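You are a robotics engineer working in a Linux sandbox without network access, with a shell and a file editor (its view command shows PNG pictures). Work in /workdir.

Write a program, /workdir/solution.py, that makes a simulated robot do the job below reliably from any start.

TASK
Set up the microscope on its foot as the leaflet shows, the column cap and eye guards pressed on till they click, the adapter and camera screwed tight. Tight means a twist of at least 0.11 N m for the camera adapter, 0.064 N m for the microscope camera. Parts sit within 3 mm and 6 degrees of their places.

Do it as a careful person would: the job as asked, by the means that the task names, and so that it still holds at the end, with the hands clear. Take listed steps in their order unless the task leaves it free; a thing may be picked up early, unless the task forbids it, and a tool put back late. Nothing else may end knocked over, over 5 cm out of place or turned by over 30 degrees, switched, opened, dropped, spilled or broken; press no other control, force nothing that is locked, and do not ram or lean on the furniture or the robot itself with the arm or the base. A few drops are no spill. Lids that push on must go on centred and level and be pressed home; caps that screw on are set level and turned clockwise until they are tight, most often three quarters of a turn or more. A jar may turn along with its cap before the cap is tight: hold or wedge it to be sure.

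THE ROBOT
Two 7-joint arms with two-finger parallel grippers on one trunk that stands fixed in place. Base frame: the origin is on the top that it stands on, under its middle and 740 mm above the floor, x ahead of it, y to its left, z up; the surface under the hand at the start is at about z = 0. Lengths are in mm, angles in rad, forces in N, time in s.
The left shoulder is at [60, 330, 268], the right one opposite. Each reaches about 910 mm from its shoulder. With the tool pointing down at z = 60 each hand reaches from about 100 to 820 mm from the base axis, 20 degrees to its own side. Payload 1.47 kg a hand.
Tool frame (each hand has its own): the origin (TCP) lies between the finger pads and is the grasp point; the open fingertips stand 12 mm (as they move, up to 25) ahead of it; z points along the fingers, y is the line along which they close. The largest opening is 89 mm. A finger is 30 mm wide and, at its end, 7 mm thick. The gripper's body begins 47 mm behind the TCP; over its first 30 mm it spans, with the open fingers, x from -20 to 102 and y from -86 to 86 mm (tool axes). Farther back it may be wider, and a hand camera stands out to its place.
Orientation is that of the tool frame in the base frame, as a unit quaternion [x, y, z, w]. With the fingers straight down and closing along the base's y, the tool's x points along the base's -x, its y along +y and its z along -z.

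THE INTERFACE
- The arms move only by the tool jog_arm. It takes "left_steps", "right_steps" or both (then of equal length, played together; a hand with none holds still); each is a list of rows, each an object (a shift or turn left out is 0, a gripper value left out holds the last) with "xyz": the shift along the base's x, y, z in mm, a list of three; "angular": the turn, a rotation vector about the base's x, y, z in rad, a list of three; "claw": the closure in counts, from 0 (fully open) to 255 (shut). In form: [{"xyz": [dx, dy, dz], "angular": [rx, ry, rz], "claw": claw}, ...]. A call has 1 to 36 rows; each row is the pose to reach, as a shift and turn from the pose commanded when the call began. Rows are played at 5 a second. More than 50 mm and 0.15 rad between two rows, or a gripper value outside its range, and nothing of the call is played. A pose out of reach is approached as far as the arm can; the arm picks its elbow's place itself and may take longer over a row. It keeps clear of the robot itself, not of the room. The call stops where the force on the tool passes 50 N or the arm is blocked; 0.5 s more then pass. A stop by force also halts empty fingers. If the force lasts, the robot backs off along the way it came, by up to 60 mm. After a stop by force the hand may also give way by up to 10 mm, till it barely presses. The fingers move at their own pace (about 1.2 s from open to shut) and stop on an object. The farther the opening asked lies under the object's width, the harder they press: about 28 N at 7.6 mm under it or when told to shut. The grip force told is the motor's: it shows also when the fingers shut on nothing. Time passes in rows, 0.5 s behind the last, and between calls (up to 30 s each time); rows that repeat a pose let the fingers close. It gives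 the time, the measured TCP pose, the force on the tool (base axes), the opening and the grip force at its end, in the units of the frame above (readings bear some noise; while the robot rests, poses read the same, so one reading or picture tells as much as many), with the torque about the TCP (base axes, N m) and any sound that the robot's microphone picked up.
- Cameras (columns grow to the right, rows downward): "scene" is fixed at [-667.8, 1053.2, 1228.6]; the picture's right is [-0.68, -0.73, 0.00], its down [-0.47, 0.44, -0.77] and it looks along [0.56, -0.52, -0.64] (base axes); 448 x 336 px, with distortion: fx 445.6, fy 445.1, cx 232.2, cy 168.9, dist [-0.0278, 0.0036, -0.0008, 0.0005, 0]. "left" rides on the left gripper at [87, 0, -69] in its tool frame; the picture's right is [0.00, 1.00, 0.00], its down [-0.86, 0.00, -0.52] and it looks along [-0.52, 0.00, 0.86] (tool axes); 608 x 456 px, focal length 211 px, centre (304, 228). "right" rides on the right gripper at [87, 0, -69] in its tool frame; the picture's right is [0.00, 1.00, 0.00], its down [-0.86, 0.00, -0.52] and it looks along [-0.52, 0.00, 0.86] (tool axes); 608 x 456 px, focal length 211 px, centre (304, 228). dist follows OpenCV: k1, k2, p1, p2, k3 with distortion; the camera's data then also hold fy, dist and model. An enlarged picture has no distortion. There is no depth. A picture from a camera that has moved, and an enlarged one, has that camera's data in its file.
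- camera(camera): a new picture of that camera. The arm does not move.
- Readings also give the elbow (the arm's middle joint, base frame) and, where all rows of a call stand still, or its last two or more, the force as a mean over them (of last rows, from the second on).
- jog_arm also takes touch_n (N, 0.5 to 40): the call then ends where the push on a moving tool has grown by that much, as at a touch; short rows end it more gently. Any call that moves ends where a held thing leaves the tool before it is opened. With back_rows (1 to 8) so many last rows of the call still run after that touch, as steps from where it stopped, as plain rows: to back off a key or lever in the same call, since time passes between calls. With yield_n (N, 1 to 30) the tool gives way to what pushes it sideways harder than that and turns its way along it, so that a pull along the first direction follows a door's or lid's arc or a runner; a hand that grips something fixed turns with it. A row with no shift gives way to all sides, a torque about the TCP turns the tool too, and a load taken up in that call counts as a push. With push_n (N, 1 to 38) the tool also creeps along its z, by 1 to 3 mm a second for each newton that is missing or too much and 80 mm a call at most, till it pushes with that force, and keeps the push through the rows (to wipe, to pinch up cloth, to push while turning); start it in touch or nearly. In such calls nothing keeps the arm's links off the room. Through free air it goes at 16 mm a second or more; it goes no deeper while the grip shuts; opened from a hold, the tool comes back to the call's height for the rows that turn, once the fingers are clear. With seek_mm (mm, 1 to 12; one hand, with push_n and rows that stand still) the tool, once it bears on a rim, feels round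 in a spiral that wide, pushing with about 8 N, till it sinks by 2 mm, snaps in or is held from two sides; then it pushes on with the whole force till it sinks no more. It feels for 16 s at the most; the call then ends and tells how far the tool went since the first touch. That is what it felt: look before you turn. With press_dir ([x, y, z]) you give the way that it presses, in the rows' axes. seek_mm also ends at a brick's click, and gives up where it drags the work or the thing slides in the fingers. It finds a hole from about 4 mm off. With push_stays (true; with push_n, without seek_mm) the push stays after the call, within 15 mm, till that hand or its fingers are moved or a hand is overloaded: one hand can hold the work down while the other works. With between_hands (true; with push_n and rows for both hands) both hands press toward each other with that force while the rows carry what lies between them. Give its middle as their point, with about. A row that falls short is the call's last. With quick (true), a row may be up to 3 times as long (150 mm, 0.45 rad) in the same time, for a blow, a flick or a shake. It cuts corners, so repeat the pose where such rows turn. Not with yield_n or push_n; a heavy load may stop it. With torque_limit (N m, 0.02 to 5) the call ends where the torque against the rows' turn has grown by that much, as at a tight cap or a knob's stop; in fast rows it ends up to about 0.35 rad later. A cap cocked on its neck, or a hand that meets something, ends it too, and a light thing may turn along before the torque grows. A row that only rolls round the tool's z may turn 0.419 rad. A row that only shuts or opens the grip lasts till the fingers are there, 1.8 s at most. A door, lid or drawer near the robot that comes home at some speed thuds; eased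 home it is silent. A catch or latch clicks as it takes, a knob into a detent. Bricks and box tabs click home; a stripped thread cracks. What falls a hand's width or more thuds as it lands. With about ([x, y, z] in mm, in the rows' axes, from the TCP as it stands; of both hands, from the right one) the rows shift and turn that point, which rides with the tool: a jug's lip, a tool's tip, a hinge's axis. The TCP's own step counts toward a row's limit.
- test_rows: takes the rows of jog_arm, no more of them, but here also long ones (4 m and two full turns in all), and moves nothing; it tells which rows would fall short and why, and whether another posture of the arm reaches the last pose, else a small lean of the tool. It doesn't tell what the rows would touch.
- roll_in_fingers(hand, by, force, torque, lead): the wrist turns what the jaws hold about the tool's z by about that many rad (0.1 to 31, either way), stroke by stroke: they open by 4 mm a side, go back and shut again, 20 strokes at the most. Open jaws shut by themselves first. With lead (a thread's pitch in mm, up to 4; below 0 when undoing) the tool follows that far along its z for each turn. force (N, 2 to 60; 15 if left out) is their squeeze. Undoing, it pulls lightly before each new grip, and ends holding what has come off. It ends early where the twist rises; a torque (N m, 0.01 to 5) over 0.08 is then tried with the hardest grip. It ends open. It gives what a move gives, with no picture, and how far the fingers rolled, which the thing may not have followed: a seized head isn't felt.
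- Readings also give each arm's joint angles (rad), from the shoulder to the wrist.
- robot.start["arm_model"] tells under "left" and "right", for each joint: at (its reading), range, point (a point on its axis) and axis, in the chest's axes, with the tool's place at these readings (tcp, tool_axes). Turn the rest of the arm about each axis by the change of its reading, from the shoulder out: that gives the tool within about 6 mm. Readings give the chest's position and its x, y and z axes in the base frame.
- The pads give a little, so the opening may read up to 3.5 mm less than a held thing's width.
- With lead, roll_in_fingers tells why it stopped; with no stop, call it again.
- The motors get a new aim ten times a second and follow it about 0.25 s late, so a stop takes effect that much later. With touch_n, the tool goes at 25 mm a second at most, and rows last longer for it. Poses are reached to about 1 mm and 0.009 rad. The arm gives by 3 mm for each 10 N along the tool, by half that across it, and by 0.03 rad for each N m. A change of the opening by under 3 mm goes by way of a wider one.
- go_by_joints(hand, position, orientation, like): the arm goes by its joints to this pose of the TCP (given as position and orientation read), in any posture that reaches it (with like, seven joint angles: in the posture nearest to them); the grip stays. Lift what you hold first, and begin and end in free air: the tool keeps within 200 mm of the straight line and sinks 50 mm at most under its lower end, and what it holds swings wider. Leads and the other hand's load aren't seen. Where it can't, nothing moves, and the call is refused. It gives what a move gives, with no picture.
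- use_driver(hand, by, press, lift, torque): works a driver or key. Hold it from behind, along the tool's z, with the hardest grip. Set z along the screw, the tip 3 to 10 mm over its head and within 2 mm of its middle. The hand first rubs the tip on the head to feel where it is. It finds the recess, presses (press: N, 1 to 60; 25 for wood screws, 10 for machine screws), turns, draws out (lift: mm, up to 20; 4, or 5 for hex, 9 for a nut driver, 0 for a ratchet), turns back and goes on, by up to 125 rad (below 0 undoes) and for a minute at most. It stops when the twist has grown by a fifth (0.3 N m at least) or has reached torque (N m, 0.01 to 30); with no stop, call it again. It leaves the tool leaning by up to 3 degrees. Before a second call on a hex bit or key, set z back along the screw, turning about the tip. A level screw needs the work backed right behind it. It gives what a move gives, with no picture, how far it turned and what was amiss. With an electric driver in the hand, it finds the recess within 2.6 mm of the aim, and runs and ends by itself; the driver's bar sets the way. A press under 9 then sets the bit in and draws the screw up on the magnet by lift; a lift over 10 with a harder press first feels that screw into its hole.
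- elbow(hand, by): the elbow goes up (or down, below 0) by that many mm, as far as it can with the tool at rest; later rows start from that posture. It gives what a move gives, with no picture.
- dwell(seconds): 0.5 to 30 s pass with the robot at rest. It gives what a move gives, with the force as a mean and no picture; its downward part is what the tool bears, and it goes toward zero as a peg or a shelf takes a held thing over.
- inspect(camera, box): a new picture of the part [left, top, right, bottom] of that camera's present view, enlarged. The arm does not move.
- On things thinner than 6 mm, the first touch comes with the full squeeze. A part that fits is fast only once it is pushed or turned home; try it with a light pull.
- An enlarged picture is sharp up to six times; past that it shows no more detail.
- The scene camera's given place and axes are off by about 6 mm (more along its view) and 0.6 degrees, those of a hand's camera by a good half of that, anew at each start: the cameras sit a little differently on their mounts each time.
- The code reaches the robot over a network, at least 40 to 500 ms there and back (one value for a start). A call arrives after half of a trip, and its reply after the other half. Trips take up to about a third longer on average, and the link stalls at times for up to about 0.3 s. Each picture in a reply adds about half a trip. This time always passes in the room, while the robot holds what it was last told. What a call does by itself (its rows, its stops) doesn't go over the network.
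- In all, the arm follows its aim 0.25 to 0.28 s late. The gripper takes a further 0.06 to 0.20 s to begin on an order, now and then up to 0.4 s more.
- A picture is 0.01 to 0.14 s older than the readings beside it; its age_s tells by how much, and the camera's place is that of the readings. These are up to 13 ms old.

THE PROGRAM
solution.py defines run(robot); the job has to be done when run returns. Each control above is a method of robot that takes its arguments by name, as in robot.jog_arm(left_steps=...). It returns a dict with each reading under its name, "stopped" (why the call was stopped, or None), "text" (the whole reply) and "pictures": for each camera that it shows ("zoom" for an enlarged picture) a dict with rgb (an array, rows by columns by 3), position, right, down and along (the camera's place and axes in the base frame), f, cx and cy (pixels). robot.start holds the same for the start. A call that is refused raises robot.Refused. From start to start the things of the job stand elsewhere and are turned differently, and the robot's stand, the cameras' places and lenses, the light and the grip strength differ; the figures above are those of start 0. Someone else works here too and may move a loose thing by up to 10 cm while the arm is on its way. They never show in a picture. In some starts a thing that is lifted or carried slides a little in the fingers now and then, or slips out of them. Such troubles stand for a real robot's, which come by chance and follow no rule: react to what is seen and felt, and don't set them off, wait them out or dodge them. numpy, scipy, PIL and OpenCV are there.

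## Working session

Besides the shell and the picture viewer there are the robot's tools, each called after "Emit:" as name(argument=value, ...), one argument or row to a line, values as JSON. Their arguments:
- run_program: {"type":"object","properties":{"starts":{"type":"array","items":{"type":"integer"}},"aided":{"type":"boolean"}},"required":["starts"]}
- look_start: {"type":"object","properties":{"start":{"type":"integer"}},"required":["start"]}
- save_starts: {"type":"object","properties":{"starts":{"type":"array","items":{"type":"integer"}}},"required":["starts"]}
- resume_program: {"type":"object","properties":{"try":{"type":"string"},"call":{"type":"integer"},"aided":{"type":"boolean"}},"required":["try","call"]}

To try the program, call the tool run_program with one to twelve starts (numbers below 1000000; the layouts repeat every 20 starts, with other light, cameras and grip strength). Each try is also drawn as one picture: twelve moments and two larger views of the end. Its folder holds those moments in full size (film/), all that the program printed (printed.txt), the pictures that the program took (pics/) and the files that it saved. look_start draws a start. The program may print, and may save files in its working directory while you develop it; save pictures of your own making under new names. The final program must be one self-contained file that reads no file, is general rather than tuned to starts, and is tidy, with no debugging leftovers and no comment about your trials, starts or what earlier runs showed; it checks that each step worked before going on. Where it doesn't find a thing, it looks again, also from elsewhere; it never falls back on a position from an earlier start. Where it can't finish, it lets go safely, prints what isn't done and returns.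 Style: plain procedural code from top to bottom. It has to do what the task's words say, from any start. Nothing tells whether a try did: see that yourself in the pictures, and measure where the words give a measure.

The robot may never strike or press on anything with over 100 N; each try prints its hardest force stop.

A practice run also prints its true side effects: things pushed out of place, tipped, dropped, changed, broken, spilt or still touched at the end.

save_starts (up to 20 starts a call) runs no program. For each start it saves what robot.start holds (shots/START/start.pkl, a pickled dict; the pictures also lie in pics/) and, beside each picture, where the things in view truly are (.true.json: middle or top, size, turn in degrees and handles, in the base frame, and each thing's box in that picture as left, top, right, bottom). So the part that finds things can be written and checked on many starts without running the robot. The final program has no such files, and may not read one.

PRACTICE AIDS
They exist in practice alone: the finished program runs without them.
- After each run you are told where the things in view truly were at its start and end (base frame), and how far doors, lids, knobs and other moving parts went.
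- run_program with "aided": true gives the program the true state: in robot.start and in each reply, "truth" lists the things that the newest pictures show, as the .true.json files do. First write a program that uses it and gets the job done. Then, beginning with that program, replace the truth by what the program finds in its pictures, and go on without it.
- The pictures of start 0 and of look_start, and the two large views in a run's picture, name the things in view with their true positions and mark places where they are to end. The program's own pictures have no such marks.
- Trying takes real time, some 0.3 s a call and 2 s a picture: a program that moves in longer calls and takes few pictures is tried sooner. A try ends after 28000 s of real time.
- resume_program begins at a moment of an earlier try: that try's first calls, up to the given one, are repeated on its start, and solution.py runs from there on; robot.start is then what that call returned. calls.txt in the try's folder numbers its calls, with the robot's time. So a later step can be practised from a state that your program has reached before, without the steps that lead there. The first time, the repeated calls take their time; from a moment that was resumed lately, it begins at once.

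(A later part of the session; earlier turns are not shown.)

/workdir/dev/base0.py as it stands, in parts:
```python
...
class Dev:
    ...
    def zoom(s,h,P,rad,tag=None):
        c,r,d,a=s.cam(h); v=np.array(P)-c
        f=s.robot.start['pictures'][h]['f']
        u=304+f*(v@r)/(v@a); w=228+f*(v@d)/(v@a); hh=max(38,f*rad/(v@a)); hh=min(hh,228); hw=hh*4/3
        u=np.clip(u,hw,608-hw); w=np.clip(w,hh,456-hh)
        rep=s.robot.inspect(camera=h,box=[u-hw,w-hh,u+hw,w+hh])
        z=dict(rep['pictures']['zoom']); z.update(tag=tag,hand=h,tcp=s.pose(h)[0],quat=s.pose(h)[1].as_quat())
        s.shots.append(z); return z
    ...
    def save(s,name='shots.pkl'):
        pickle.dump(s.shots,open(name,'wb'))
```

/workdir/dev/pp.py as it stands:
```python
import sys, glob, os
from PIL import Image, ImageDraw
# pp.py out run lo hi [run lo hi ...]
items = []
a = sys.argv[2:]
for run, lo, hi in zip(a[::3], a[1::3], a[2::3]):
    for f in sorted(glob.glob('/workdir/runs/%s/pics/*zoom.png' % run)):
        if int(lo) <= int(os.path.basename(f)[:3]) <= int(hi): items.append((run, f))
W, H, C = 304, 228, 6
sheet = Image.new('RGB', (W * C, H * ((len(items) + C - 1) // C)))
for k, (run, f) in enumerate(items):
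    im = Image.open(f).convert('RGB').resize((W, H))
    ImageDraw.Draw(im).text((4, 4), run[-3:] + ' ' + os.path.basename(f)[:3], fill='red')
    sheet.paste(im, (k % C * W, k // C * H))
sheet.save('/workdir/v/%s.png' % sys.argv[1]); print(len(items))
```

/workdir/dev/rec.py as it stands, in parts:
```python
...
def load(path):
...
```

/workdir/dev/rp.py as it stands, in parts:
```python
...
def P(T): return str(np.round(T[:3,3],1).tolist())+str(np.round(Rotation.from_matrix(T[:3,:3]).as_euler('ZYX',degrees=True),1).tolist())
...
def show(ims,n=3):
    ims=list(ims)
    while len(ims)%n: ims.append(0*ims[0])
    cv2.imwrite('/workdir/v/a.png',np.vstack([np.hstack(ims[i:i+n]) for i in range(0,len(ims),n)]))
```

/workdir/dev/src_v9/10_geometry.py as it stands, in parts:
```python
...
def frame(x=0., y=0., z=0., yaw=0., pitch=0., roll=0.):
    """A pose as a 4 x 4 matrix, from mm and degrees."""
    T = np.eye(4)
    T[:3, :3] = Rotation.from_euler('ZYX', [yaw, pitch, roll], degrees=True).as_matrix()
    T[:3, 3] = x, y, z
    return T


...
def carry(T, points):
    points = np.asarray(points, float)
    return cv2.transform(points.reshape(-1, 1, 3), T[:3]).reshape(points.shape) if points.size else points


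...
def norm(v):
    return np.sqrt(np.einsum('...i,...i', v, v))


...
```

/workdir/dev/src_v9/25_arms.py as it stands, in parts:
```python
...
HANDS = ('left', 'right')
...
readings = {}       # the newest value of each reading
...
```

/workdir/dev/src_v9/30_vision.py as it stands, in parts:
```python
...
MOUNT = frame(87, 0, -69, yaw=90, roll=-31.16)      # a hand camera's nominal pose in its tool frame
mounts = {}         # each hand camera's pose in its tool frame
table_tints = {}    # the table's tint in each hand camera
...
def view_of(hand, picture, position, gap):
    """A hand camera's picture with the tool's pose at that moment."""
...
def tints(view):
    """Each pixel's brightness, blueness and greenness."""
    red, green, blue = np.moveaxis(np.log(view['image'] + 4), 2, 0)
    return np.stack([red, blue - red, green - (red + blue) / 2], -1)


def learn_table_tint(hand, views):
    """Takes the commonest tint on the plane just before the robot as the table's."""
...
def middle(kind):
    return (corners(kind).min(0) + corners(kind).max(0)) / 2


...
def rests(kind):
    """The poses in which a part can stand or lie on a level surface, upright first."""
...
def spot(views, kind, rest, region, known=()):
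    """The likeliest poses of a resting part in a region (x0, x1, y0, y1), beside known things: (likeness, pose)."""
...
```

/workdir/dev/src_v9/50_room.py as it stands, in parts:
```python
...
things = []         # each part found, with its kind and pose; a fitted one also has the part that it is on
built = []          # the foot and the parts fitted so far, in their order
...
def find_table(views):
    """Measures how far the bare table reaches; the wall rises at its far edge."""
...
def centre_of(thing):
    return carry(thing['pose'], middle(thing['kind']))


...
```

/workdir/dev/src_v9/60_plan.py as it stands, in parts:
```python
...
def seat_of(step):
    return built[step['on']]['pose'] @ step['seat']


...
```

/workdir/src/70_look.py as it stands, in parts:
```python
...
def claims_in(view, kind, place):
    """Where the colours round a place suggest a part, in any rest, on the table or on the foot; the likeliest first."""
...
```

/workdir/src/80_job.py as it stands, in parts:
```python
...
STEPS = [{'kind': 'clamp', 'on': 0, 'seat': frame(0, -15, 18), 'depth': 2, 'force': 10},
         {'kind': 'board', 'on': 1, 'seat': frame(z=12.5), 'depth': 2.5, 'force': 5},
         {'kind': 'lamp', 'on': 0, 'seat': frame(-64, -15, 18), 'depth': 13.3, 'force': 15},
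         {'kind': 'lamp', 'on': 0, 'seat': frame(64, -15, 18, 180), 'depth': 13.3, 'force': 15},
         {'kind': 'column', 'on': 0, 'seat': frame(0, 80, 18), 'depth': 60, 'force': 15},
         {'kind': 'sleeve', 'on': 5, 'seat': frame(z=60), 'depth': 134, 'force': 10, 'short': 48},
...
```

View /workdir/v/last_040.png

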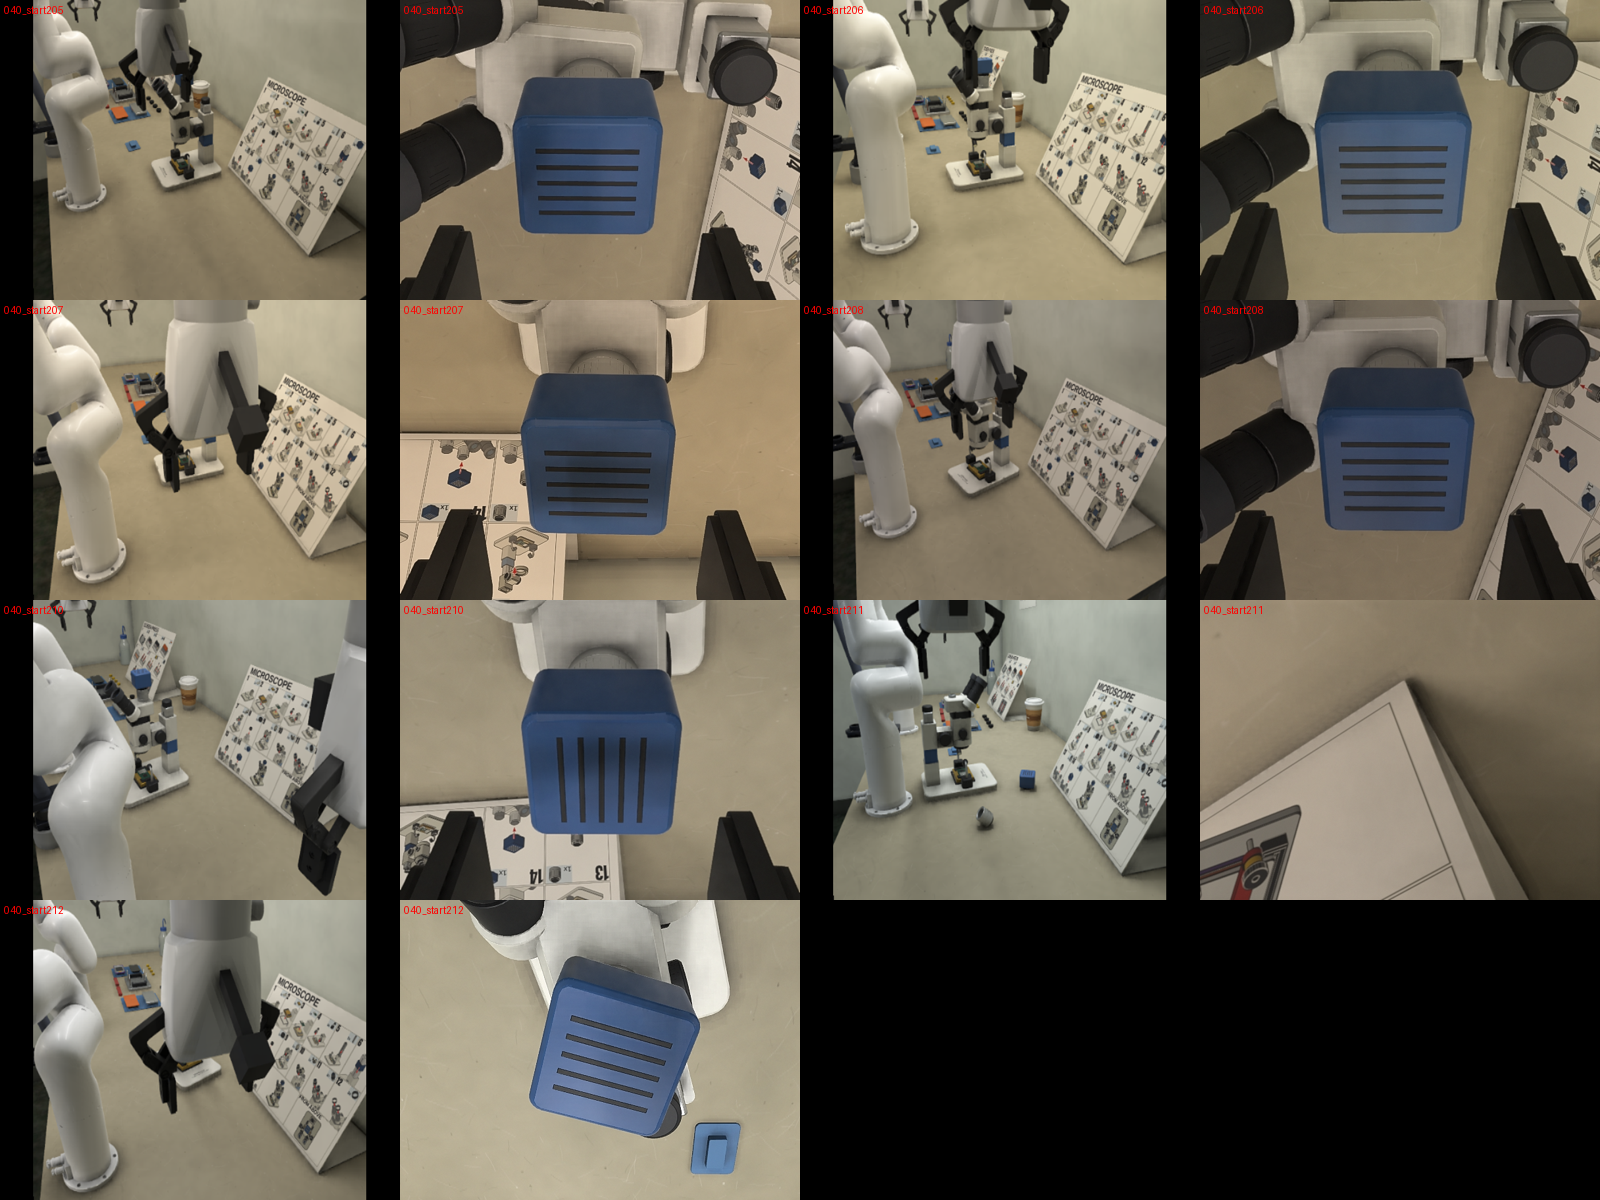

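```bash
cd /workdir && sed -i 's/int(os.path.basename(f)\[:3\])/int(os.path.basename(f).split("_")[0])/' dev/pp.py && python dev/pp.py s211 040_start211 499 601 && python - <<'E'
from PIL import Image
import glob
fs = sorted(glob.glob('/workdir/runs/040_start207/film/*.png')); print(fs[-3:])
s = Image.open('/workdir/v/s211.png')
s.paste(Image.open(fs[-2]).convert('RGB').resize((304,228)), (304*5, s.size[1]-228)); s.save('/workdir/v/s211.png')
E
cat dev/f189.py; sed -n 1,420p src/30_vision.py
```

```text
34
['/workdir/runs/040_start207/film/09_909s.png', '/workdir/runs/040_start207/film/10_1065s.png', '/workdir/runs/040_start207/film/11_1208s.png']
from st import *
import json
from PIL import Image
state('030_start149',460)
def pic(n,hand):
    d=json.load(open('keep189/%d_zoom.json'%n)); d['rgb']=np.array(Image.open('keep189/%d_zoom.png'%n).convert('RGB'))
    R=Rotation.from_matrix(np.column_stack([d['right'],d['down'],d['along']])).as_matrix()@MOUNT[:3,:3].T
    return view_of(hand,d,np.array(d['position'])-R@MOUNT[:3,3],89)
if __name__=='__main__':
    mounts.update(left=MOUNT,right=MOUNT)
    forget(loose('camera')[0])
    print(room['table'], built[0]['pose'][:3,3])
    for n in (597,643,659):
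        v=pic(n,'right'); best=(0,)
        for spin in range(0,90,10):
            T=frame(533,15,28,-10)@frame(roll=90)@frame(yaw=spin)@frame(*-middle('camera'))
            p,s=hunt_edges(v,'camera',T,frame(533,15,28),[4,4,3,6,6,6],neighbours({'kind':'camera','pose':T}))
            if s>best[0]: best=(s,spin,p)
        print(n,best[:2],carry(best[2],middle('camera')).round(1),best[2][2,:3].round(2),best[2][:3,2].round(2))
        if n==597: np.save('cam189.npy',best[2])
    i,j=cell_of(np.array([533,15.])); print(room['clutter'][i-5:i+14,j-9:j+9].astype(int))


# ------------------------------------------------------------------ pictures

SEEN = 0.55         # the share of a part's outline that has to be found in a picture
SURE = 1.3          # that share plus the fit of its colours, for a find to be beyond doubt
MOUNT = frame(87, 0, -69, yaw=90, roll=-31.16)      # a hand camera's nominal pose in its tool frame
mounts = {}         # each hand camera's pose in its tool frame
table_tints = {}    # the table's tint in each hand camera
templates = {}      # colour samples of the parts, by kind, rest and direction of view

# Brightness, blueness and greenness, as logarithms relative to the table.
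COLOURS = {'table': ((-0.25, 0.35), (-0.06, 0.05), (-0.04, 0.04)),
           'light': ((-0.2, 2), (0.09, 0.35), (-0.12, 0.02)),
           'grey': ((-0.75, 2), (-0.07, 0.35), (-0.12, 0.04)),
           'dull': ((-0.85, -0.15), (-0.07, 0.14), (-0.07, 0.04)),
           'black': ((-9, -0.52), (-0.4, 0.4), (-0.15, 0.15)),
           'blue': ((-9, 2), (0.38, 9), (-9, 0.04)),
           'green': ((-9, 0.2), (0.12, 9), (0.04, 9)),
           'yellow': ((-0.9, 2), (-9, -0.25), (0.06, 9))}
# The colour that each shade shows on top and on the side.
LOOKS = {'white': ('light', 'grey'), 'metal': ('light', 'grey'), 'steel': ('light', 'dull'), 'lens': ('blue', 'black')}
# The directions of the slabs whose common part stands in for a block when rays are traced.
SLABS = np.array([[np.cos(k * np.pi / 8), np.sin(k * np.pi / 8), 0] for k in range(8)] + [[0, 0, 1]])


def view_of(hand, picture, position, gap):
    """A hand camera's picture with the tool's pose at that moment."""
    axes = np.column_stack([picture['right'], picture['down'], picture['along']])
    tool = frame(*position)
    tool[:3, :3] = Rotation.from_matrix(axes).as_matrix() @ MOUNT[:3, :3].T
    return {'hand': hand, 'tool': tool, 'gripper': gripper_shape(round(gap)), 'f': picture['f'],
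            'centre': np.array([picture['cx'], picture['cy']]) - 0.5,
            'image': cv2.GaussianBlur(picture['rgb'].astype(np.float32), (0, 0), 0.7)}


def camera_pose(view):
    return view['tool'] @ mounts[view['hand']]


def project(view, points):
    """Pixels and depths of points in the base frame."""
    x, y, depth = np.moveaxis(carry(inv(camera_pose(view)), points), -1, 0)
    depth = np.maximum(depth, 1)
    return np.stack([x * view['f'] / depth + view['centre'][0], y * view['f'] / depth + view['centre'][1]], -1), depth


def rays(view, stride=1):
    """For each pixel, the point 1 mm ahead of the camera that it shows."""
    rows, columns = view['image'].shape[:2]
    pixels = np.stack(np.meshgrid(np.arange(0, columns, stride), np.arange(0, rows, stride)), -1)
    return carry(camera_pose(view), np.insert((pixels - view['centre']) / view['f'], 2, 1, -1))


def span(start, along, w, d, r, z0, z1):
    """Where rays enter and leave a prism, as shares of their length; start and along are taken across the slabs."""
    half = np.append(np.abs(SLABS[:8, :2]) @ [w / 2 - r, d / 2 - r] + r, (z1 - z0) / 2)
    centre, reach = (SLABS[:, 2] * (z0 + z1) / 2 - start)[:, None] / along, half[:, None] / np.abs(along)
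    return (centre - reach).max(0), (centre + reach).min(0)


def strikes(shape, eye, points, grow=0.):
    """For each block and each ray from the eye to a point, at what share of the ray they meet."""
    shares, sights = [], (points - eye).reshape(-1, 3).T
    for solid in shape:
        start, along = SLABS @ carry(solid['into'], eye), SLABS @ solid['into'][:3, :3] @ sights + 1e-9
        w, d, r, z0, z1 = solid['size']
        near, far = span(start, along, w + 2 * grow, d + 2 * grow, r, z0 - grow, z1 + grow)
        if solid['hole']:
            hw, hd, hr, _ = solid['hole']
            enters, leaves = span(start, along, hw - 2 * grow, hd - 2 * grow, hr - max(grow, 0), z0 - 9, z1 + 9)
            near = np.where(enters <= near, np.maximum(near, leaves), near)
        shares.append(np.where((near < far) & (near > 0), near, np.inf).reshape(points.shape[:-1]))
    return np.array(shares)


def tints(view):
    """Each pixel's brightness, blueness and greenness."""
    red, green, blue = np.moveaxis(np.log(view['image'] + 4), 2, 0)
    return np.stack([red, blue - red, green - (red + blue) / 2], -1)


def learn_table_tint(hand, views):
    """Takes the commonest tint on the plane just before the robot as the table's."""
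    samples = []
    for view in views:
        eye, ahead = camera_pose(view)[:3, 3], rays(view, 4)[:65]
        x = eye[0] + (ahead[..., 0] - eye[0]) * eye[2] / (eye[2] - ahead[..., 2])
        samples.append(tints(view)[::4, ::4][:65][(x > 50) & (x < 450)])
    samples = np.concatenate(samples)
    counts, edges = np.histogram(samples[:, 1], np.arange(-1, 1, 0.04))
    table_tints[hand] = np.median(samples[np.abs(samples[:, 1] - edges[counts.argmax()] - 0.02) < 0.05], 0)


def colours(view, *names):
    """How well each pixel fits one of these colours, from 0 to 1; 'open' is where the robot hides nothing."""
    if 'colours' not in view:
        tint = tints(view) - table_tints[view['hand']].astype(np.float32)
        plain = tint[::4, ::4][(np.abs(tint[::4, ::4]) < [0.5, 0.04, 0.03]).all(-1)]
        if len(plain) > 500:
            tint -= np.percentile(plain, [60, 50, 50], 0).diagonal()
        fits = {'open': 1}
        for name, ranges in COLOURS.items():
            fits[name] = np.prod([np.clip(np.minimum(plane - low, high - plane) / soft + 0.5, 0, 1)
                                  for plane, (low, high), soft in zip(cv2.split(tint), ranges, (0.2, 0.04, 0.03))], 0)
        fits['grey'] *= 1 - 0.8 * fits['table']
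        fits['dull'] *= 1 - 0.8 * fits['table']
        ahead, camera = rays(view, 4), camera_pose(view)
        shares = np.vstack([strikes(view['gripper'], mounts[view['hand']][:3, 3], carry(inv(view['tool']), ahead), 2),
                            strikes(pedestals() + POST, camera[:3, 3], ahead)])
        unhidden = cv2.resize(np.float32(np.isinf(shares).all(0)), tint.shape[1::-1])
        view['colours'] = {name: np.uint8(255 * unhidden * fit) for name, fit in fits.items()}
    return np.max([view['colours'][name] for name in names], 0) / np.float32(255)


def sample(plane, pixels, outside=0.):
    """A picture's values at pixels, which are given as rows by columns by 2."""
    pixels = pixels.astype(np.float32)
    return np.concatenate([cv2.remap(plane, pixels[k:k + 30000], None, cv2.INTER_LINEAR, borderValue=outside)
                           for k in range(0, len(pixels), 30000)])


def pick(planes, which, pixels):
    """The values nearest to pixels in a stack of pictures that have a blank rim of one pixel."""
    u, v = np.clip(pixels[..., 0] + 1.5, 0, 609).astype(int), np.clip(pixels[..., 1] + 1.5, 0, 457).astype(int)
    return planes.ravel()[(which * 458 + v) * 610 + u]


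# ------------------------------------------------------------------ finding parts by their colours

@functools.cache
def corners(kind):
    return np.concatenate([solid['hull'] for solid in SHAPES[kind]])


@functools.cache
def middle(kind):
    return (corners(kind).min(0) + corners(kind).max(0)) / 2


@functools.cache
def radius(kind):
    return norm(corners(kind) - middle(kind)).max()


@functools.cache
def mass_centre(kind):
    sizes = np.array([solid['size'] for solid in SHAPES[kind]])
    volumes = sizes[:, 0] * sizes[:, 1] * (sizes[:, 4] - sizes[:, 3])
    return np.average([solid['hull'].mean(0) for solid in SHAPES[kind]], 0, volumes)


@functools.cache
def rests(kind):
    """The poses in which a part can stand or lie on a level surface, upright first."""
    points = corners(kind) - mass_centre(kind)
    faces = ConvexHull(points).equations
    rocked = frame(roll=7) @ turned(np.eye(4), 120)
    poses = [np.eye(4)]
    for *down, offset in faces[np.argsort(-faces[:, 3])]:
        pose = turning(down, -UP)
        stable = (points @ (rocked @ pose)[:, 2, :3].T).min(0).max() < offset + 0.05
        new = all((turned(pose, SYMMETRY[kind])[:, 2] @ other[2]).max() < 0.975 for other in poses)
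        if stable and new and not (kind in REVERSIBLE and pose[2, 2] < -0.5):
            poses.append(pose)
    return [shifted(pose, [0, 0, -carry(pose, corners(kind))[:, 2].min()]) for pose in poses]


def own_colours(kind):
    return {name for solid in SHAPES[kind] for name in LOOKS.get(solid['shade'], [solid['shade']])}


def template(kind, rest, bearing, slope):
    """Points on and just round a resting part as seen from one direction, with the colour due at each."""
    key = kind, rest.round(2).tobytes(), bearing, slope
    if key not in templates:
        shape, size = SHAPES[kind], radius(kind) + 6
        towards = inv(rest) @ frame(*carry(rest, middle(kind)), yaw=bearing, pitch=slope)
        eye = carry(towards, [0, 0, 350])
        chance = np.random.default_rng(0)
        ends = carry(towards, chance.uniform(-size, size, (1500, 3)) * [1, 1, 0])
        shares = strikes(shape, eye, ends)
        grown = strikes(shape, eye, ends, 2.5 + size / 12).min(0)
        around_it = np.isfinite(grown) & np.isinf(strikes(shape, eye, ends, 1.5).min(0))
        hit = np.isfinite(shares.min(0))
        points = eye + (ends - eye) * np.where(hit, shares.min(0), np.minimum(grown, 2))[:, None]
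        on_top = distance_to(shape, points + rest[2, :3]) - distance_to(shape, points) > 0.6
        looks = np.array([LOOKS.get(solid['shade'], (solid['shade'],) * 2) for solid in shape])
        due = np.array([[list(COLOURS).index(name) for name in pair] for pair in looks])[shares.argmin(0), 1 - on_top]
        weights = hit / np.sqrt(np.bincount(due[hit], minlength=len(COLOURS))[due] + 5)
        weights = 0.65 * weights / weights.sum() + 0.35 * around_it / around_it.sum()
        order = np.argsort(due * hit, kind='stable')
        picks = order[np.searchsorted(np.cumsum(weights[order]), (np.arange(128) * 0.618 + 0.004) % 1)]
        templates[key] = carry(rest, points[picks]), (due * hit)[picks]
    return templates[key]


def likeness_in(view, kind, rest, places, samples):
    """The summed colour fit and the number of visible samples, for a resting part at each place (x, y, yaw)."""
    if view.get('sought') != kind:
        planes = [colours(view, name) for name in (*COLOURS, 'open')]
        planes[0] = np.maximum(planes[0], 0.75 * (planes[-1] - colours(view, *own_colours(kind))))
        view.update(sought=kind, planes=np.array([np.pad(np.uint8(255 * plane), 1) for plane in planes]))
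    planes = view['planes']
    sight = camera_pose(view)[:3, 3] - np.insert(places[:, :2], 2, carry(rest, middle(kind))[2], 1)
    bearings = np.round((np.degrees(np.arctan2(sight[:, 1], sight[:, 0])) - places[:, 2]) / 20).astype(int) % 18
    slopes = np.round(np.degrees(np.arccos(unit(sight)[:, 2])) / 15).astype(int)
    bins, which = np.unique(slopes * 18 + bearings * (slopes > 0), return_inverse=True)
    found = [template(kind, rest, 20 * (k % 18), 15 * (k // 18)) for k in bins]
    points, due = (np.array([entry[k][:samples] for entry in found]).take(which, 0) for k in (0, 1))
    flat = (points[..., 0] + 1j * points[..., 1]) * np.exp(1j * np.radians(places[:, 2:]))
    pixels, _ = project(view, np.stack([flat.real + places[:, :1], flat.imag + places[:, 1:2], points[..., 2]], -1))
    return pick(planes, due, pixels).mean(1) / 255, pick(planes, len(COLOURS), pixels).mean(1) / 255


def sharpness(view, points):
    """The pixels of points, and a view's weight for them: high when they are near, 0 when out of the picture."""
    pixels, depth = project(view, points)
    inside = (np.abs(pixels[..., 0] - 304) < 340) & (np.abs(pixels[..., 1] - 228) < 260)
    return pixels, inside * (depth < 700) * np.minimum(view['f'] / depth, 1) ** 2


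def likeness(views, kind, rest, places, samples=128):
    """How well the colours fit a part that rests at each of these places (x, y, yaw), from 0 to 1."""
    total, weight = np.full(len(places), 0.005), np.full(len(places), 0.02)
    for view in views:
        _, share = sharpness(view, np.insert(places[:, :2], 2, carry(rest, middle(kind))[2], 1))
        seen = share > 0
        if seen.any():
            fit, visible = likeness_in(view, kind, rest, places[seen], samples)
            total[seen] += share[seen] * fit * visible
            weight[seen] += share[seen] * visible ** 2
    return total / weight


def colour_fit(views, kind, pose):
    """How well the colours fit a part in one pose."""
    place = carry(pose, middle(kind)) * [1, 1, 0]
    return likeness(views, kind, shifted(pose, -place), place[None])[0]


def coverage(views, names, points):
    """How far points show one of these colours, as a mean over the views that see them."""
    total, weight = 0, 0.02
    for view in views:
        pixels, share = sharpness(view, points)
        total = total + share * sample(colours(view, *names), pixels)
        weight = weight + share * sample(colours(view, 'open'), pixels)
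    return total / weight


def spot(views, kind, rest, region, known=()):
    """The likeliest poses of a resting part in a region (x0, x1, y0, y1), beside known things: (likeness, pose)."""
    size = radius(kind)
    pace = 1.5 + size / 14
    rest = shifted(rest, -carry(rest, middle(kind)) * [1, 1, 0])
    cells = np.stack(np.meshgrid(np.arange(*region[:2], pace), np.arange(*region[2:], pace)), -1)
    centres = np.insert(cells, 2, carry(rest, middle(kind))[2], -1)
    own = coverage(views, own_colours(kind), centres)
    bare = cv2.blur(coverage(views, ['table'], centres * [1, 1, 0]), (int(2.6 * size / pace) | 1,) * 2)
    on_foot = carry(rest, corners(kind))[:, 2].min() > 15
    centres = centres[(cv2.blur(own, (9, 9)) > 0.4) & (on_foot | (bare > 0.08))]
    for thing in known:
        centres = centres[distance_to(SHAPES[thing['kind']], carry(inv(thing['pose']), centres + [0, 0, 5])) > 4]
    yaws = np.arange(0, 360 / SYMMETRY[kind] if rest[2, 2] > 0.99 else 360, 15)
    places = np.column_stack([np.repeat(centres[:, :2], len(yaws), 0), np.tile(yaws, len(centres))])
    for samples, keep in ((10, 5000), (40, 600), (128, 600)):
        batches = np.array_split(places, len(places) * samples // 60000 + 1)
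        scores = [likeness(views, kind, rest, batch, samples) for batch in batches]
        places = places[np.argsort(-np.concatenate(scores))[:keep]]
    steps = np.array(list(itertools.product((0, -1, 1), repeat=3))) * [pace, pace, 12 * (len(yaws) > 1)]
    spots = []
    while len(places) and len(spots) < 8:
        best = places[0]
        places = places[norm(places[:, :2] - best[:2]) > 0.6 * size]
        for share in (0.6, 0.4, 0.2):
            scores = likeness(views, kind, rest, best + share * steps)
            best = best + share * steps[scores.argmax()]
        spots.append((scores.max(), frame(best[0], best[1], 0, best[2]) @ rest))
    return sorted(spots, key=lambda entry: -entry[0])


# ------------------------------------------------------------------ measuring parts by their edges

def visible_edges(view, kind, pose, others):
    """Points and tangents, in the part's frame, of the outlines and creases that a view should show."""
    shape = SHAPES[kind]
    eye = carry(inv(pose), camera_pose(view)[:3, 3])
    points, tangents, owners, rims = [], [], [], []
    for k, solid in enumerate(shape):
        one, other = solid['facets']
        front = [((eye - solid['points']) * facet).sum(1) > 0 for facet in (one, other)]
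        keep = (front[0] != front[1]) | front[0] & ((one * other).sum(1) < 0.85)
        points.append(solid['points'][keep])
        tangents.append(solid['tangents'][keep])
        owners.append(np.where(solid['in hole'][keep], -1, k))
        rims.append((front[0] != front[1])[keep])
    points, tangents, owners, rims = map(np.concatenate, (points, tangents, owners, rims))
    hidden = ((strikes(shape, eye, points, -0.2) < 0.999) & (np.arange(len(shape))[:, None] != owners)).any(0)
    blockers = [(SHAPES[name], place, -0.3) for name, place in others] + [(view['gripper'], view['tool'], 0.5)]
    for blocker, place, grow in blockers:
        into = inv(place) @ pose
        hidden |= (strikes(blocker, carry(into, eye), carry(into, points), grow) < 0.999).any(0)
    hidden |= (np.abs(project(view, carry(pose, points))[0] - [304, 228]) > [298, 222]).any(1)
    return points[~hidden], tangents[~hidden], rims[~hidden]


def edges_in_picture(view, pose, points, tangents):
    """Pixels, depths and normals of a part's edge points."""
    pixels, depth = project(view, carry(pose, points))
    return pixels, depth, unit(project(view, carry(pose, points + 0.1 * tangents))[0] - pixels)[:, ::-1] * [-1, 1]


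def nearest_edges(view, pixels, normals, reach):
    """How far along its normal the picture's edge lies from each pixel, and how distinct it is."""
    steps = np.arange(-int(reach) - 3, int(reach) + 4)
    tangents = normals[:, ::-1] * [-1, 1]
    profile = sum(sample(view['image'], (pixels + side * tangents)[:, None] + normals[:, None] * steps[:, None])
                  for side in (-1.5, 0, 1.5)) / 3
    slope = norm(profile[:, 2:] - profile[:, :-2])
    contrast = (slope / (profile[:, 1:-1].mean(2) + 40))[:, 1:-1]
    peaks = (slope[:, 1:-1] >= slope[:, :-2]) & (slope[:, 1:-1] > slope[:, 2:]) & (contrast > 0.035)
    merit = peaks * np.sqrt(contrast) * np.exp(-1.2 * (steps[2:-2] / reach) ** 2)
    row, k = np.arange(len(pixels)), merit.argmax(1)
    before, at, after = slope[row, k], slope[row, k + 1], slope[row, k + 2]
    offsets = steps[2:-2][k] + np.clip((before - after) / np.minimum(2 * (before - 2 * at + after), -1e-6), -1, 1)
    return offsets, (merit[row, k] > 0) * np.minimum(contrast[row, k] / 0.25, 1)


def fit_edges(views, kind, pose, axes, spread, reach, others=(), with_mounts=False):
    """Moves a part's pose till its edges lie on those in the views; gives it and the share of outline found.

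    spread is how far the part may be off along and about the given axes, in mm and degrees.
    with_mounts fits the places of the cameras on their mounts too.
    """
    mount_spread = np.array([3, 3, 3, 0.5, 0.5, 0.5]) * (1 if with_mounts else 1e-6)
    spread = np.concatenate([spread, mount_spread, mount_spread]) * np.tile(np.repeat([1, np.pi / 180], 3), 3)
    state, start = np.zeros(18), pose
    if with_mounts:
        state[6:] = np.ravel([step_to(MOUNT, mounts[hand]) for hand in HANDS])
    views = [view for view in views if norm(project(view, carry(pose, middle(kind)))[0] - [304, 228]) < 700]
    for count, step_reach in enumerate(np.append(np.geomspace(reach, 0.8, 7), [0.7, 0.6])):
        normal, pull, found = np.diag(spread ** -2.), -state / spread ** 2, []
        if count % 3 == 0:
            edges = [visible_edges(view, kind, pose, others) for view in views]
        for view, (points, tangents, rims) in zip(views, edges):
            if len(points) < 8:
                continue
            pixels, depth, normals = edges_in_picture(view, pose, points, tangents)
            points, camera = carry(pose, points), camera_pose(view)
            scale = view['f'] / np.median(depth)
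            offsets, weights = nearest_edges(view, pixels, normals, max(step_reach * scale, 1.5))
            found.append(((weights > 0.2) * np.exp(-(offsets / (0.9 + 0.3 * scale)) ** 2))[rims])
            outlying = 1 + (offsets / max(0.4 * step_reach * scale, 0.6)) ** 2
            weights = 0.3 * weights / outlying / (0.3 + 0.15 * scale) ** 2
            local = carry(inv(camera), points)
            rate = np.column_stack([normals, -(normals * local[:, :2]).sum(1) / depth]) * view['f'] / depth[:, None]
            along_axes = rate @ camera[:3, :3].T @ axes[:3, :3]
            jacobian = np.zeros((len(points), 18))
            jacobian[:, :6] = np.hstack([along_axes, np.cross(carry(inv(axes), points) - state[:3], along_axes)])
            first = 6 + 6 * HANDS.index(view['hand'])
            jacobian[:, first:first + 6] = -np.hstack([rate, np.cross(local, rate)])
            normal += jacobian.T @ (jacobian * weights[:, None])
            pull += jacobian.T @ (weights * offsets)
        state += spread * np.linalg.solve(normal * np.outer(spread, spread), pull * spread)
        pose = axes @ nudge(state[:6]) @ inv(axes) @ start
        if with_mounts:
            mounts.update({hand: MOUNT @ nudge(state[6 + 6 * k:]) for k, hand in enumerate(HANDS)})
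    found = np.concatenate(found + [np.zeros(3)])
    return pose, found.mean()


def fit_resting(views, kind, pose, reach, others=(), with_mounts=False):
    """Fits a part that can only have slid or turned on the table."""
    axes = frame(*carry(pose, middle(kind)))
    return fit_edges(views, kind, pose, axes, [10, 10, 0.02, 0.01, 0.01, 10], reach, others, with_mounts)


def edge_strengths(view):
    """For each of eight directions, how distinct an edge runs across it at each pixel."""
    if 'edges' not in view:
        image = view['image']
        down, right = np.gradient(image, axis=(0, 1)) / (image.mean(2, keepdims=True) + 40)
        across = np.array([norm(right * x + down * y) for x, y, _ in np.float32(SLABS[:8])])
        view['edges'] = np.clip((across - np.roll(across, 4, 0)) / 0.06, 0, 1)
    return view['edges']


def hunt_edges(view, kind, pose, axes, spread, others=()):
    """Like fit_edges, for a part that may be off by more than its edges lie apart: tries many poses first."""
    points, tangents, rims = visible_edges(view, kind, pose, others)
    if len(points) < 8:
        return pose, 0.
    chance, weights = np.random.default_rng(0), 1. + 2 * rims
    picks = chance.choice(len(points), 150, p=weights / weights.sum())
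    _, depth, normals = edges_in_picture(view, pose, points[picks], tangents[picks])
    directions = np.round(np.arctan2(normals[:, 1], normals[:, 0]) * 8 / np.pi).astype(int) % 8
    points = carry(inv(axes) @ pose, points[picks])
    limits = np.multiply(spread, np.repeat([1, np.pi / 180], 3))
    steps = chance.normal(size=(6000, 6)) * limits
    for slack in (1.2, 0.7, 0.4):
        size = int(slack * view['f'] / np.median(depth)) * 2 + 1
        planes = np.array([np.pad(cv2.blur(cv2.dilate(plane, np.ones((size, size))), (size, size)), 1)
                           for plane in edge_strengths(view)])
        scores = []
        for some in np.array_split(steps, 12):
            tried = points @ Rotation.from_rotvec(some[:, 3:]).as_matrix().swapaxes(1, 2) + some[:, None, :3]
            scores.append(pick(planes, directions, project(view, carry(axes, tried))[0]).mean(1))
        best = steps[np.argsort(0.004 * norm(steps / limits) ** 2 - np.concatenate(scores))[:100]]
        jitter = np.minimum(limits / 3, slack * np.repeat([1, 1 / radius(kind)], 3))
        steps = np.vstack([best, best.repeat(30, 0) + chance.normal(size=(3000, 6)) * jitter])
    starts = [np.zeros(6)]
    for step in best:
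        if len(starts) < 5 and norm((step - starts) / jitter).min() > 4:
            starts.append(step)
    fits = [fit_edges([view], kind, axes @ nudge(step) @ inv(axes) @ pose, axes, np.divide(spread, 2), 1.5, others)
            for step in starts]
    return fits[np.argmax([fit[1] - 0.004 * norm(step / limits) ** 2 for fit, step in zip(fits, starts)])]
```

View /workdir/v/s211.png

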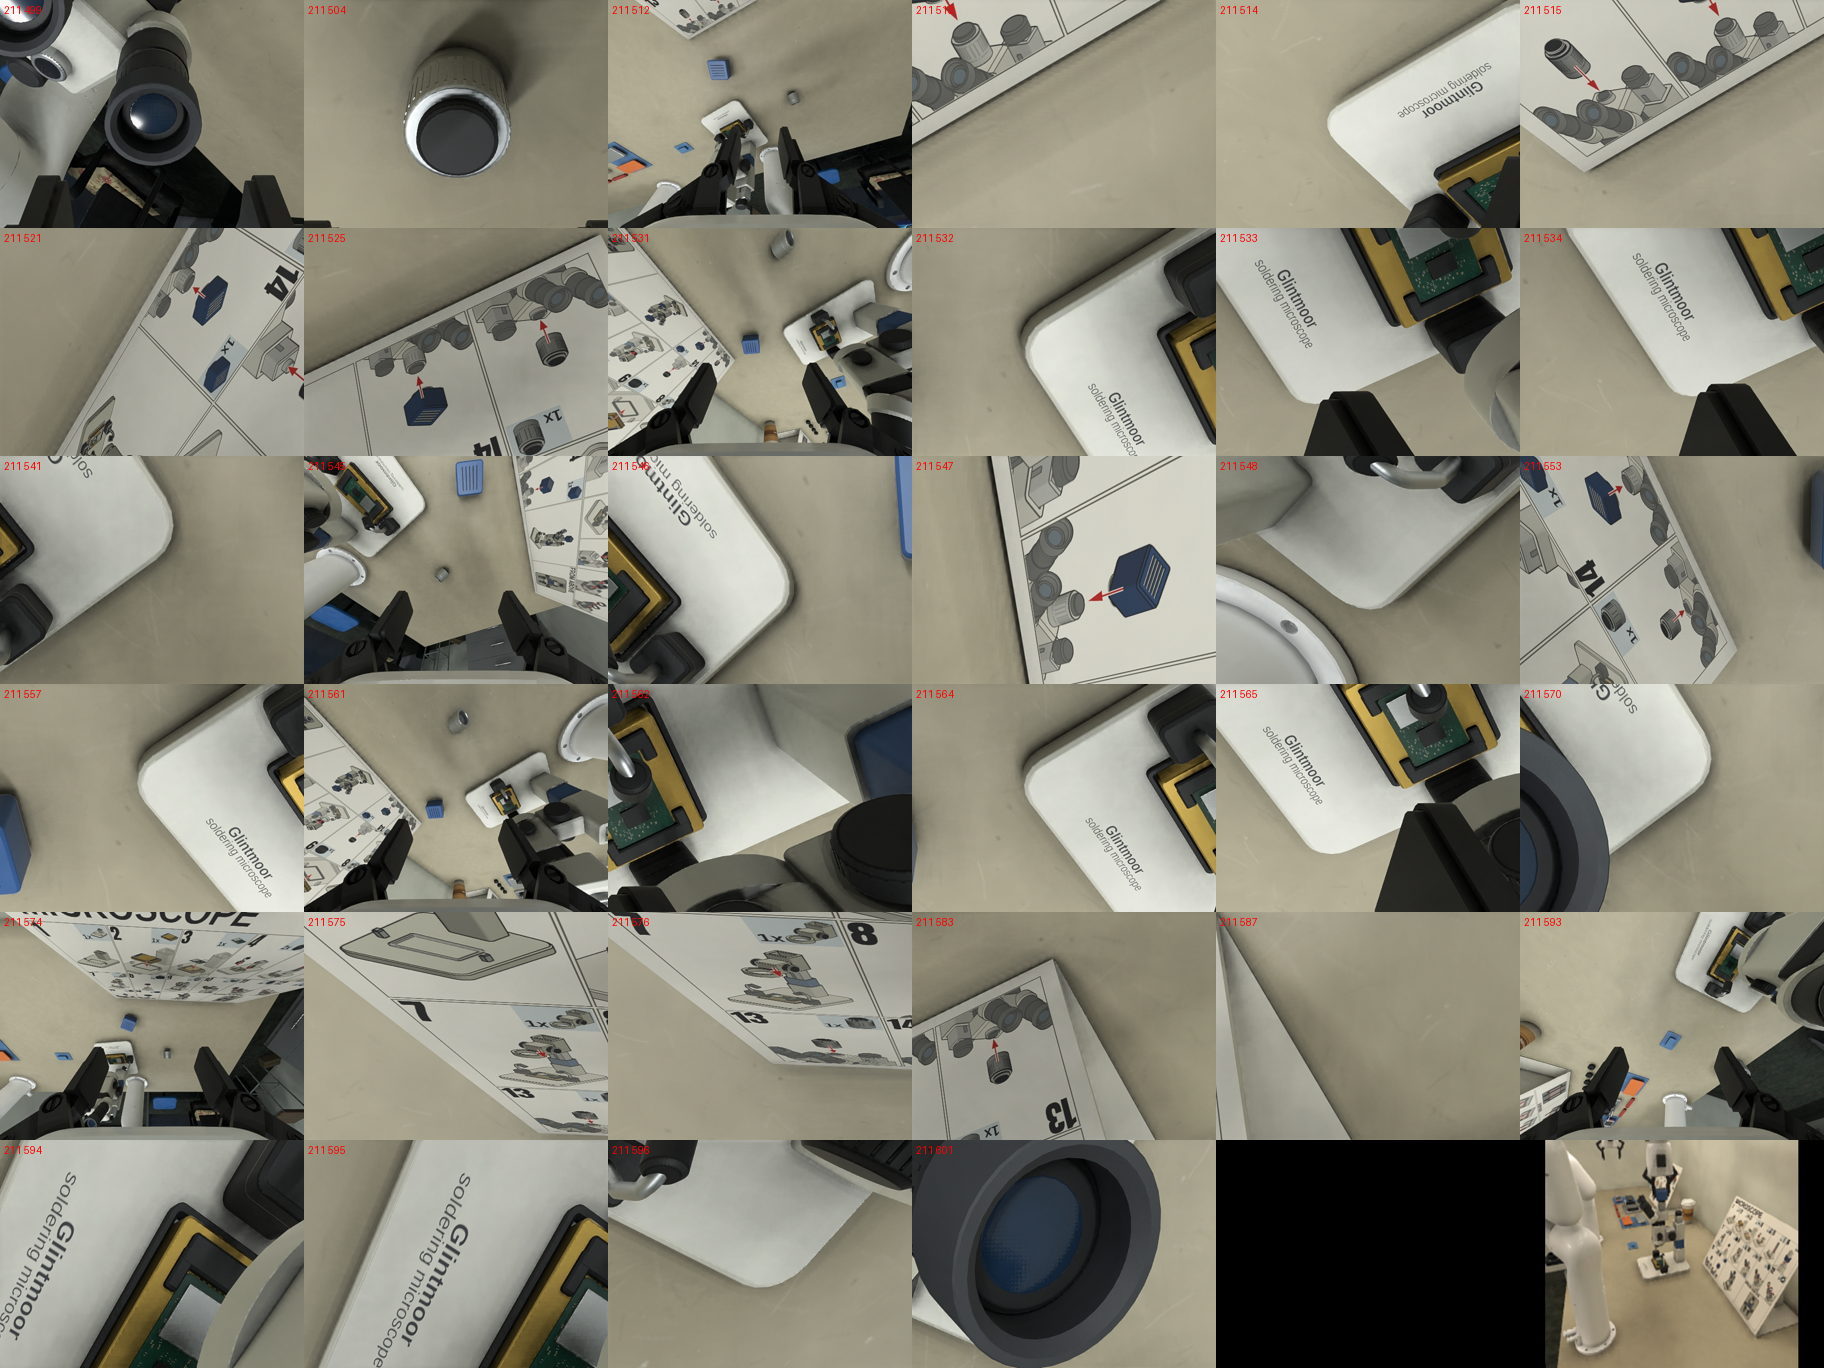

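```bash
cd /workdir/dev && cat st.py; cat > f211.py <<'E'
from rp import *
import json, os
from PIL import Image
note = lambda *a: None
def setup(run, foot):
    global RUN
    RUN = run
    readings.update(pickle.load(open('/workdir/shots/0/start.pkl', 'rb'))); mounts.update(left=MOUNT, right=MOUNT)
    ns = sorted(int(os.path.basename(f).split('_')[0]) for f in glob.glob('/workdir/runs/%s/pics/*zoom.png' % run))
    first = [pic(n, h) for n, h in zip(ns[:8], ['left', 'right'] + ['left'] * 3 + ['right'] * 3)]
    for h in HANDS: learn_table_tint(h, [v for v in first if v['hand'] == h])
    find_table(first)
    built[:] = [{'kind': 'foot', 'pose': foot, 'on': None}]
    for s in STEPS[:14]: built.append({'kind': s['kind'], 'pose': seat_of(s), 'on': built[s['on']]})
    things[:] = built
    return ns
def meta(n): return json.load(open('/workdir/runs/%s/pics/%03d_zoom.json' % (RUN, n)))
def pic(n, hand=None):
    d = meta(n); d['rgb'] = np.array(Image.open('/workdir/runs/%s/pics/%03d_zoom.png' % (RUN, n)).convert('RGB'))
    R = Rotation.from_matrix(np.column_stack([d['right'], d['down'], d['along']])).as_matrix() @ MOUNT[:3, :3].T
    vs = [view_of(h, d, np.array(d['position']) - R @ MOUNT[:3, 3], 89) for h in ([hand] if hand else HANDS)]
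    return vs[0] if hand else max(vs, key=lambda v: (np.abs(tints(v) - table_tints[v['hand']]) < [0.5, 0.03, 0.02]).all(-1).mean())
if __name__ == '__main__':
    ns = setup('040_start211', frame(262, -258, 0, 95)); true = np.array([307, -488, 20.])
    for r in rests('adapter'): print('rest', P(r), carry(r, middle('adapter')).round(1))
    on = []
    for n in ns:
        d = meta(n); e = true - d['position']; z = e @ d['along']
        uv = np.array([e @ d['right'], e @ d['down']]) * d['f'] / z + [d['cx'], d['cy']]
        if n > 505 and d['f'] > 250 and z > 0 and norm(uv - [304, 228]) < 120: on.append(n)
    print('zooms on it', on)
    for n in (512, 531, 545, 561, 613, 625):
        v = pic(n)
        sc = [max([s for s, p in spot([v], 'adapter', r, [280, 335, -515, -460])] or [0]) for r in rests('adapter')]
        print(n, v['hand'], np.round(sc, 2), [(round(c['merit'], 2), centre_of(c).round().tolist()) for c in claims_in(v, 'adapter', true + [60, 100, 0])[:4]])
    if on: show([np.uint8(pic(n)['image'][..., ::-1]) for n in on[:6]])
E
time python f211.py
```

```text
"""load a planning state of a run"""
from rp import *
import time, data
data.note=lambda *a: None
def state(run,call=None):
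    C=load('/workdir/runs/'+run)
    calls=sorted(int(re.search(r'state_(\d+)',f)[1]) for f in glob.glob('/workdir/runs/'+run+'/state_*.pkl'))
    call=calls[0] if call is None else call
    readings.clear(); readings.update(C[0][2])
    for n,k,r in C[1:call+1]:
        if isinstance(r,dict): readings.update(r)
    s=pickle.load(open('/workdir/runs/%s/state_%d.pkl'%(run,call),'rb'))
    things[:]=s['things']; built[:]=s['built']; room.update(hints=[]); room.update(s['room']); mounts.update(s['mounts']); table_tints.update(s['table_tints']); failures.clear()
    return C,calls
rest [0.0, 0.0, 0.0][0.0, 0.0, 0.0] [ 0.   0.  17.3]
rest [0.0, 0.0, 34.5][180.0, 0.0, 180.0] [ 0.   0.  17.3]
rest [0.0, 0.0, 15.7][-78.8, -78.8, 90.0] [-16.9  -3.4  15.7]
rest [0.0, 0.0, 30.1][-151.1, -49.8, 166.4] [-13.2  -2.6  19.3]
zooms on it []
512 right [0.51 0.54 0.54 0.54] [(np.float64(0.82), [363.0, -211.0, 36.0]), (np.float64(0.82), [354.0, -204.0, 38.0]), (np.float64(0.81), [358.0, -200.0, 34.0]), (np.float64(0.77), [330.0, -213.0, 38.0])]
531 right [0.53 0.52 0.55 0.55] [(np.float64(0.81), [356.0, -331.0, 36.0]), (np.float64(0.81), [317.0, -216.0, 34.0]), (np.float64(0.77), [352.0, -233.0, 34.0]), (np.float64(0.77), [346.0, -233.0, 38.0])]
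545 right [0.6  0.61 0.6  0.61] [(np.float64(0.82), [368.0, -312.0, 38.0]), (np.float64(0.79), [200.0, -329.0, 34.0]), (np.float64(0.79), [200.0, -324.0, 38.0]), (np.float64(0.78), [325.0, -210.0, 34.0])]
561 right [0.5  0.45 0.52 0.47] [(np.float64(0.82), [339.0, -217.0, 38.0]), (np.float64(0.82), [346.0, -217.0, 34.0]), (np.float64(0.81), [344.0, -224.0, 38.0]), (np.float64(0.81), [350.0, -335.0, 36.0])]
613 right [0.53 0.6  0.65 0.63] [(np.float64(0.81), [551.0, -575.0, 16.0]), (np.float64(0.79), [554.0, -474.0, 19.0]), (np.float64(0.78), [551.0, -579.0, 17.0]), (np.float64(0.77), [553.0, -458.0, 19.0])]
625 right [0.57 0.68 0.74 0.71] [(np.float64(0.82), [350.0, -327.0, 34.0]), (np.float64(0.81), [330.0, -216.0, 38.0]), (np.float64(0.8), [347.0, -329.0, 38.0]), (np.float64(0.79), [340.0, -224.0, 38.0])]
real	0m7.884s
user	0m7.758s
sys	0m0.164s
```

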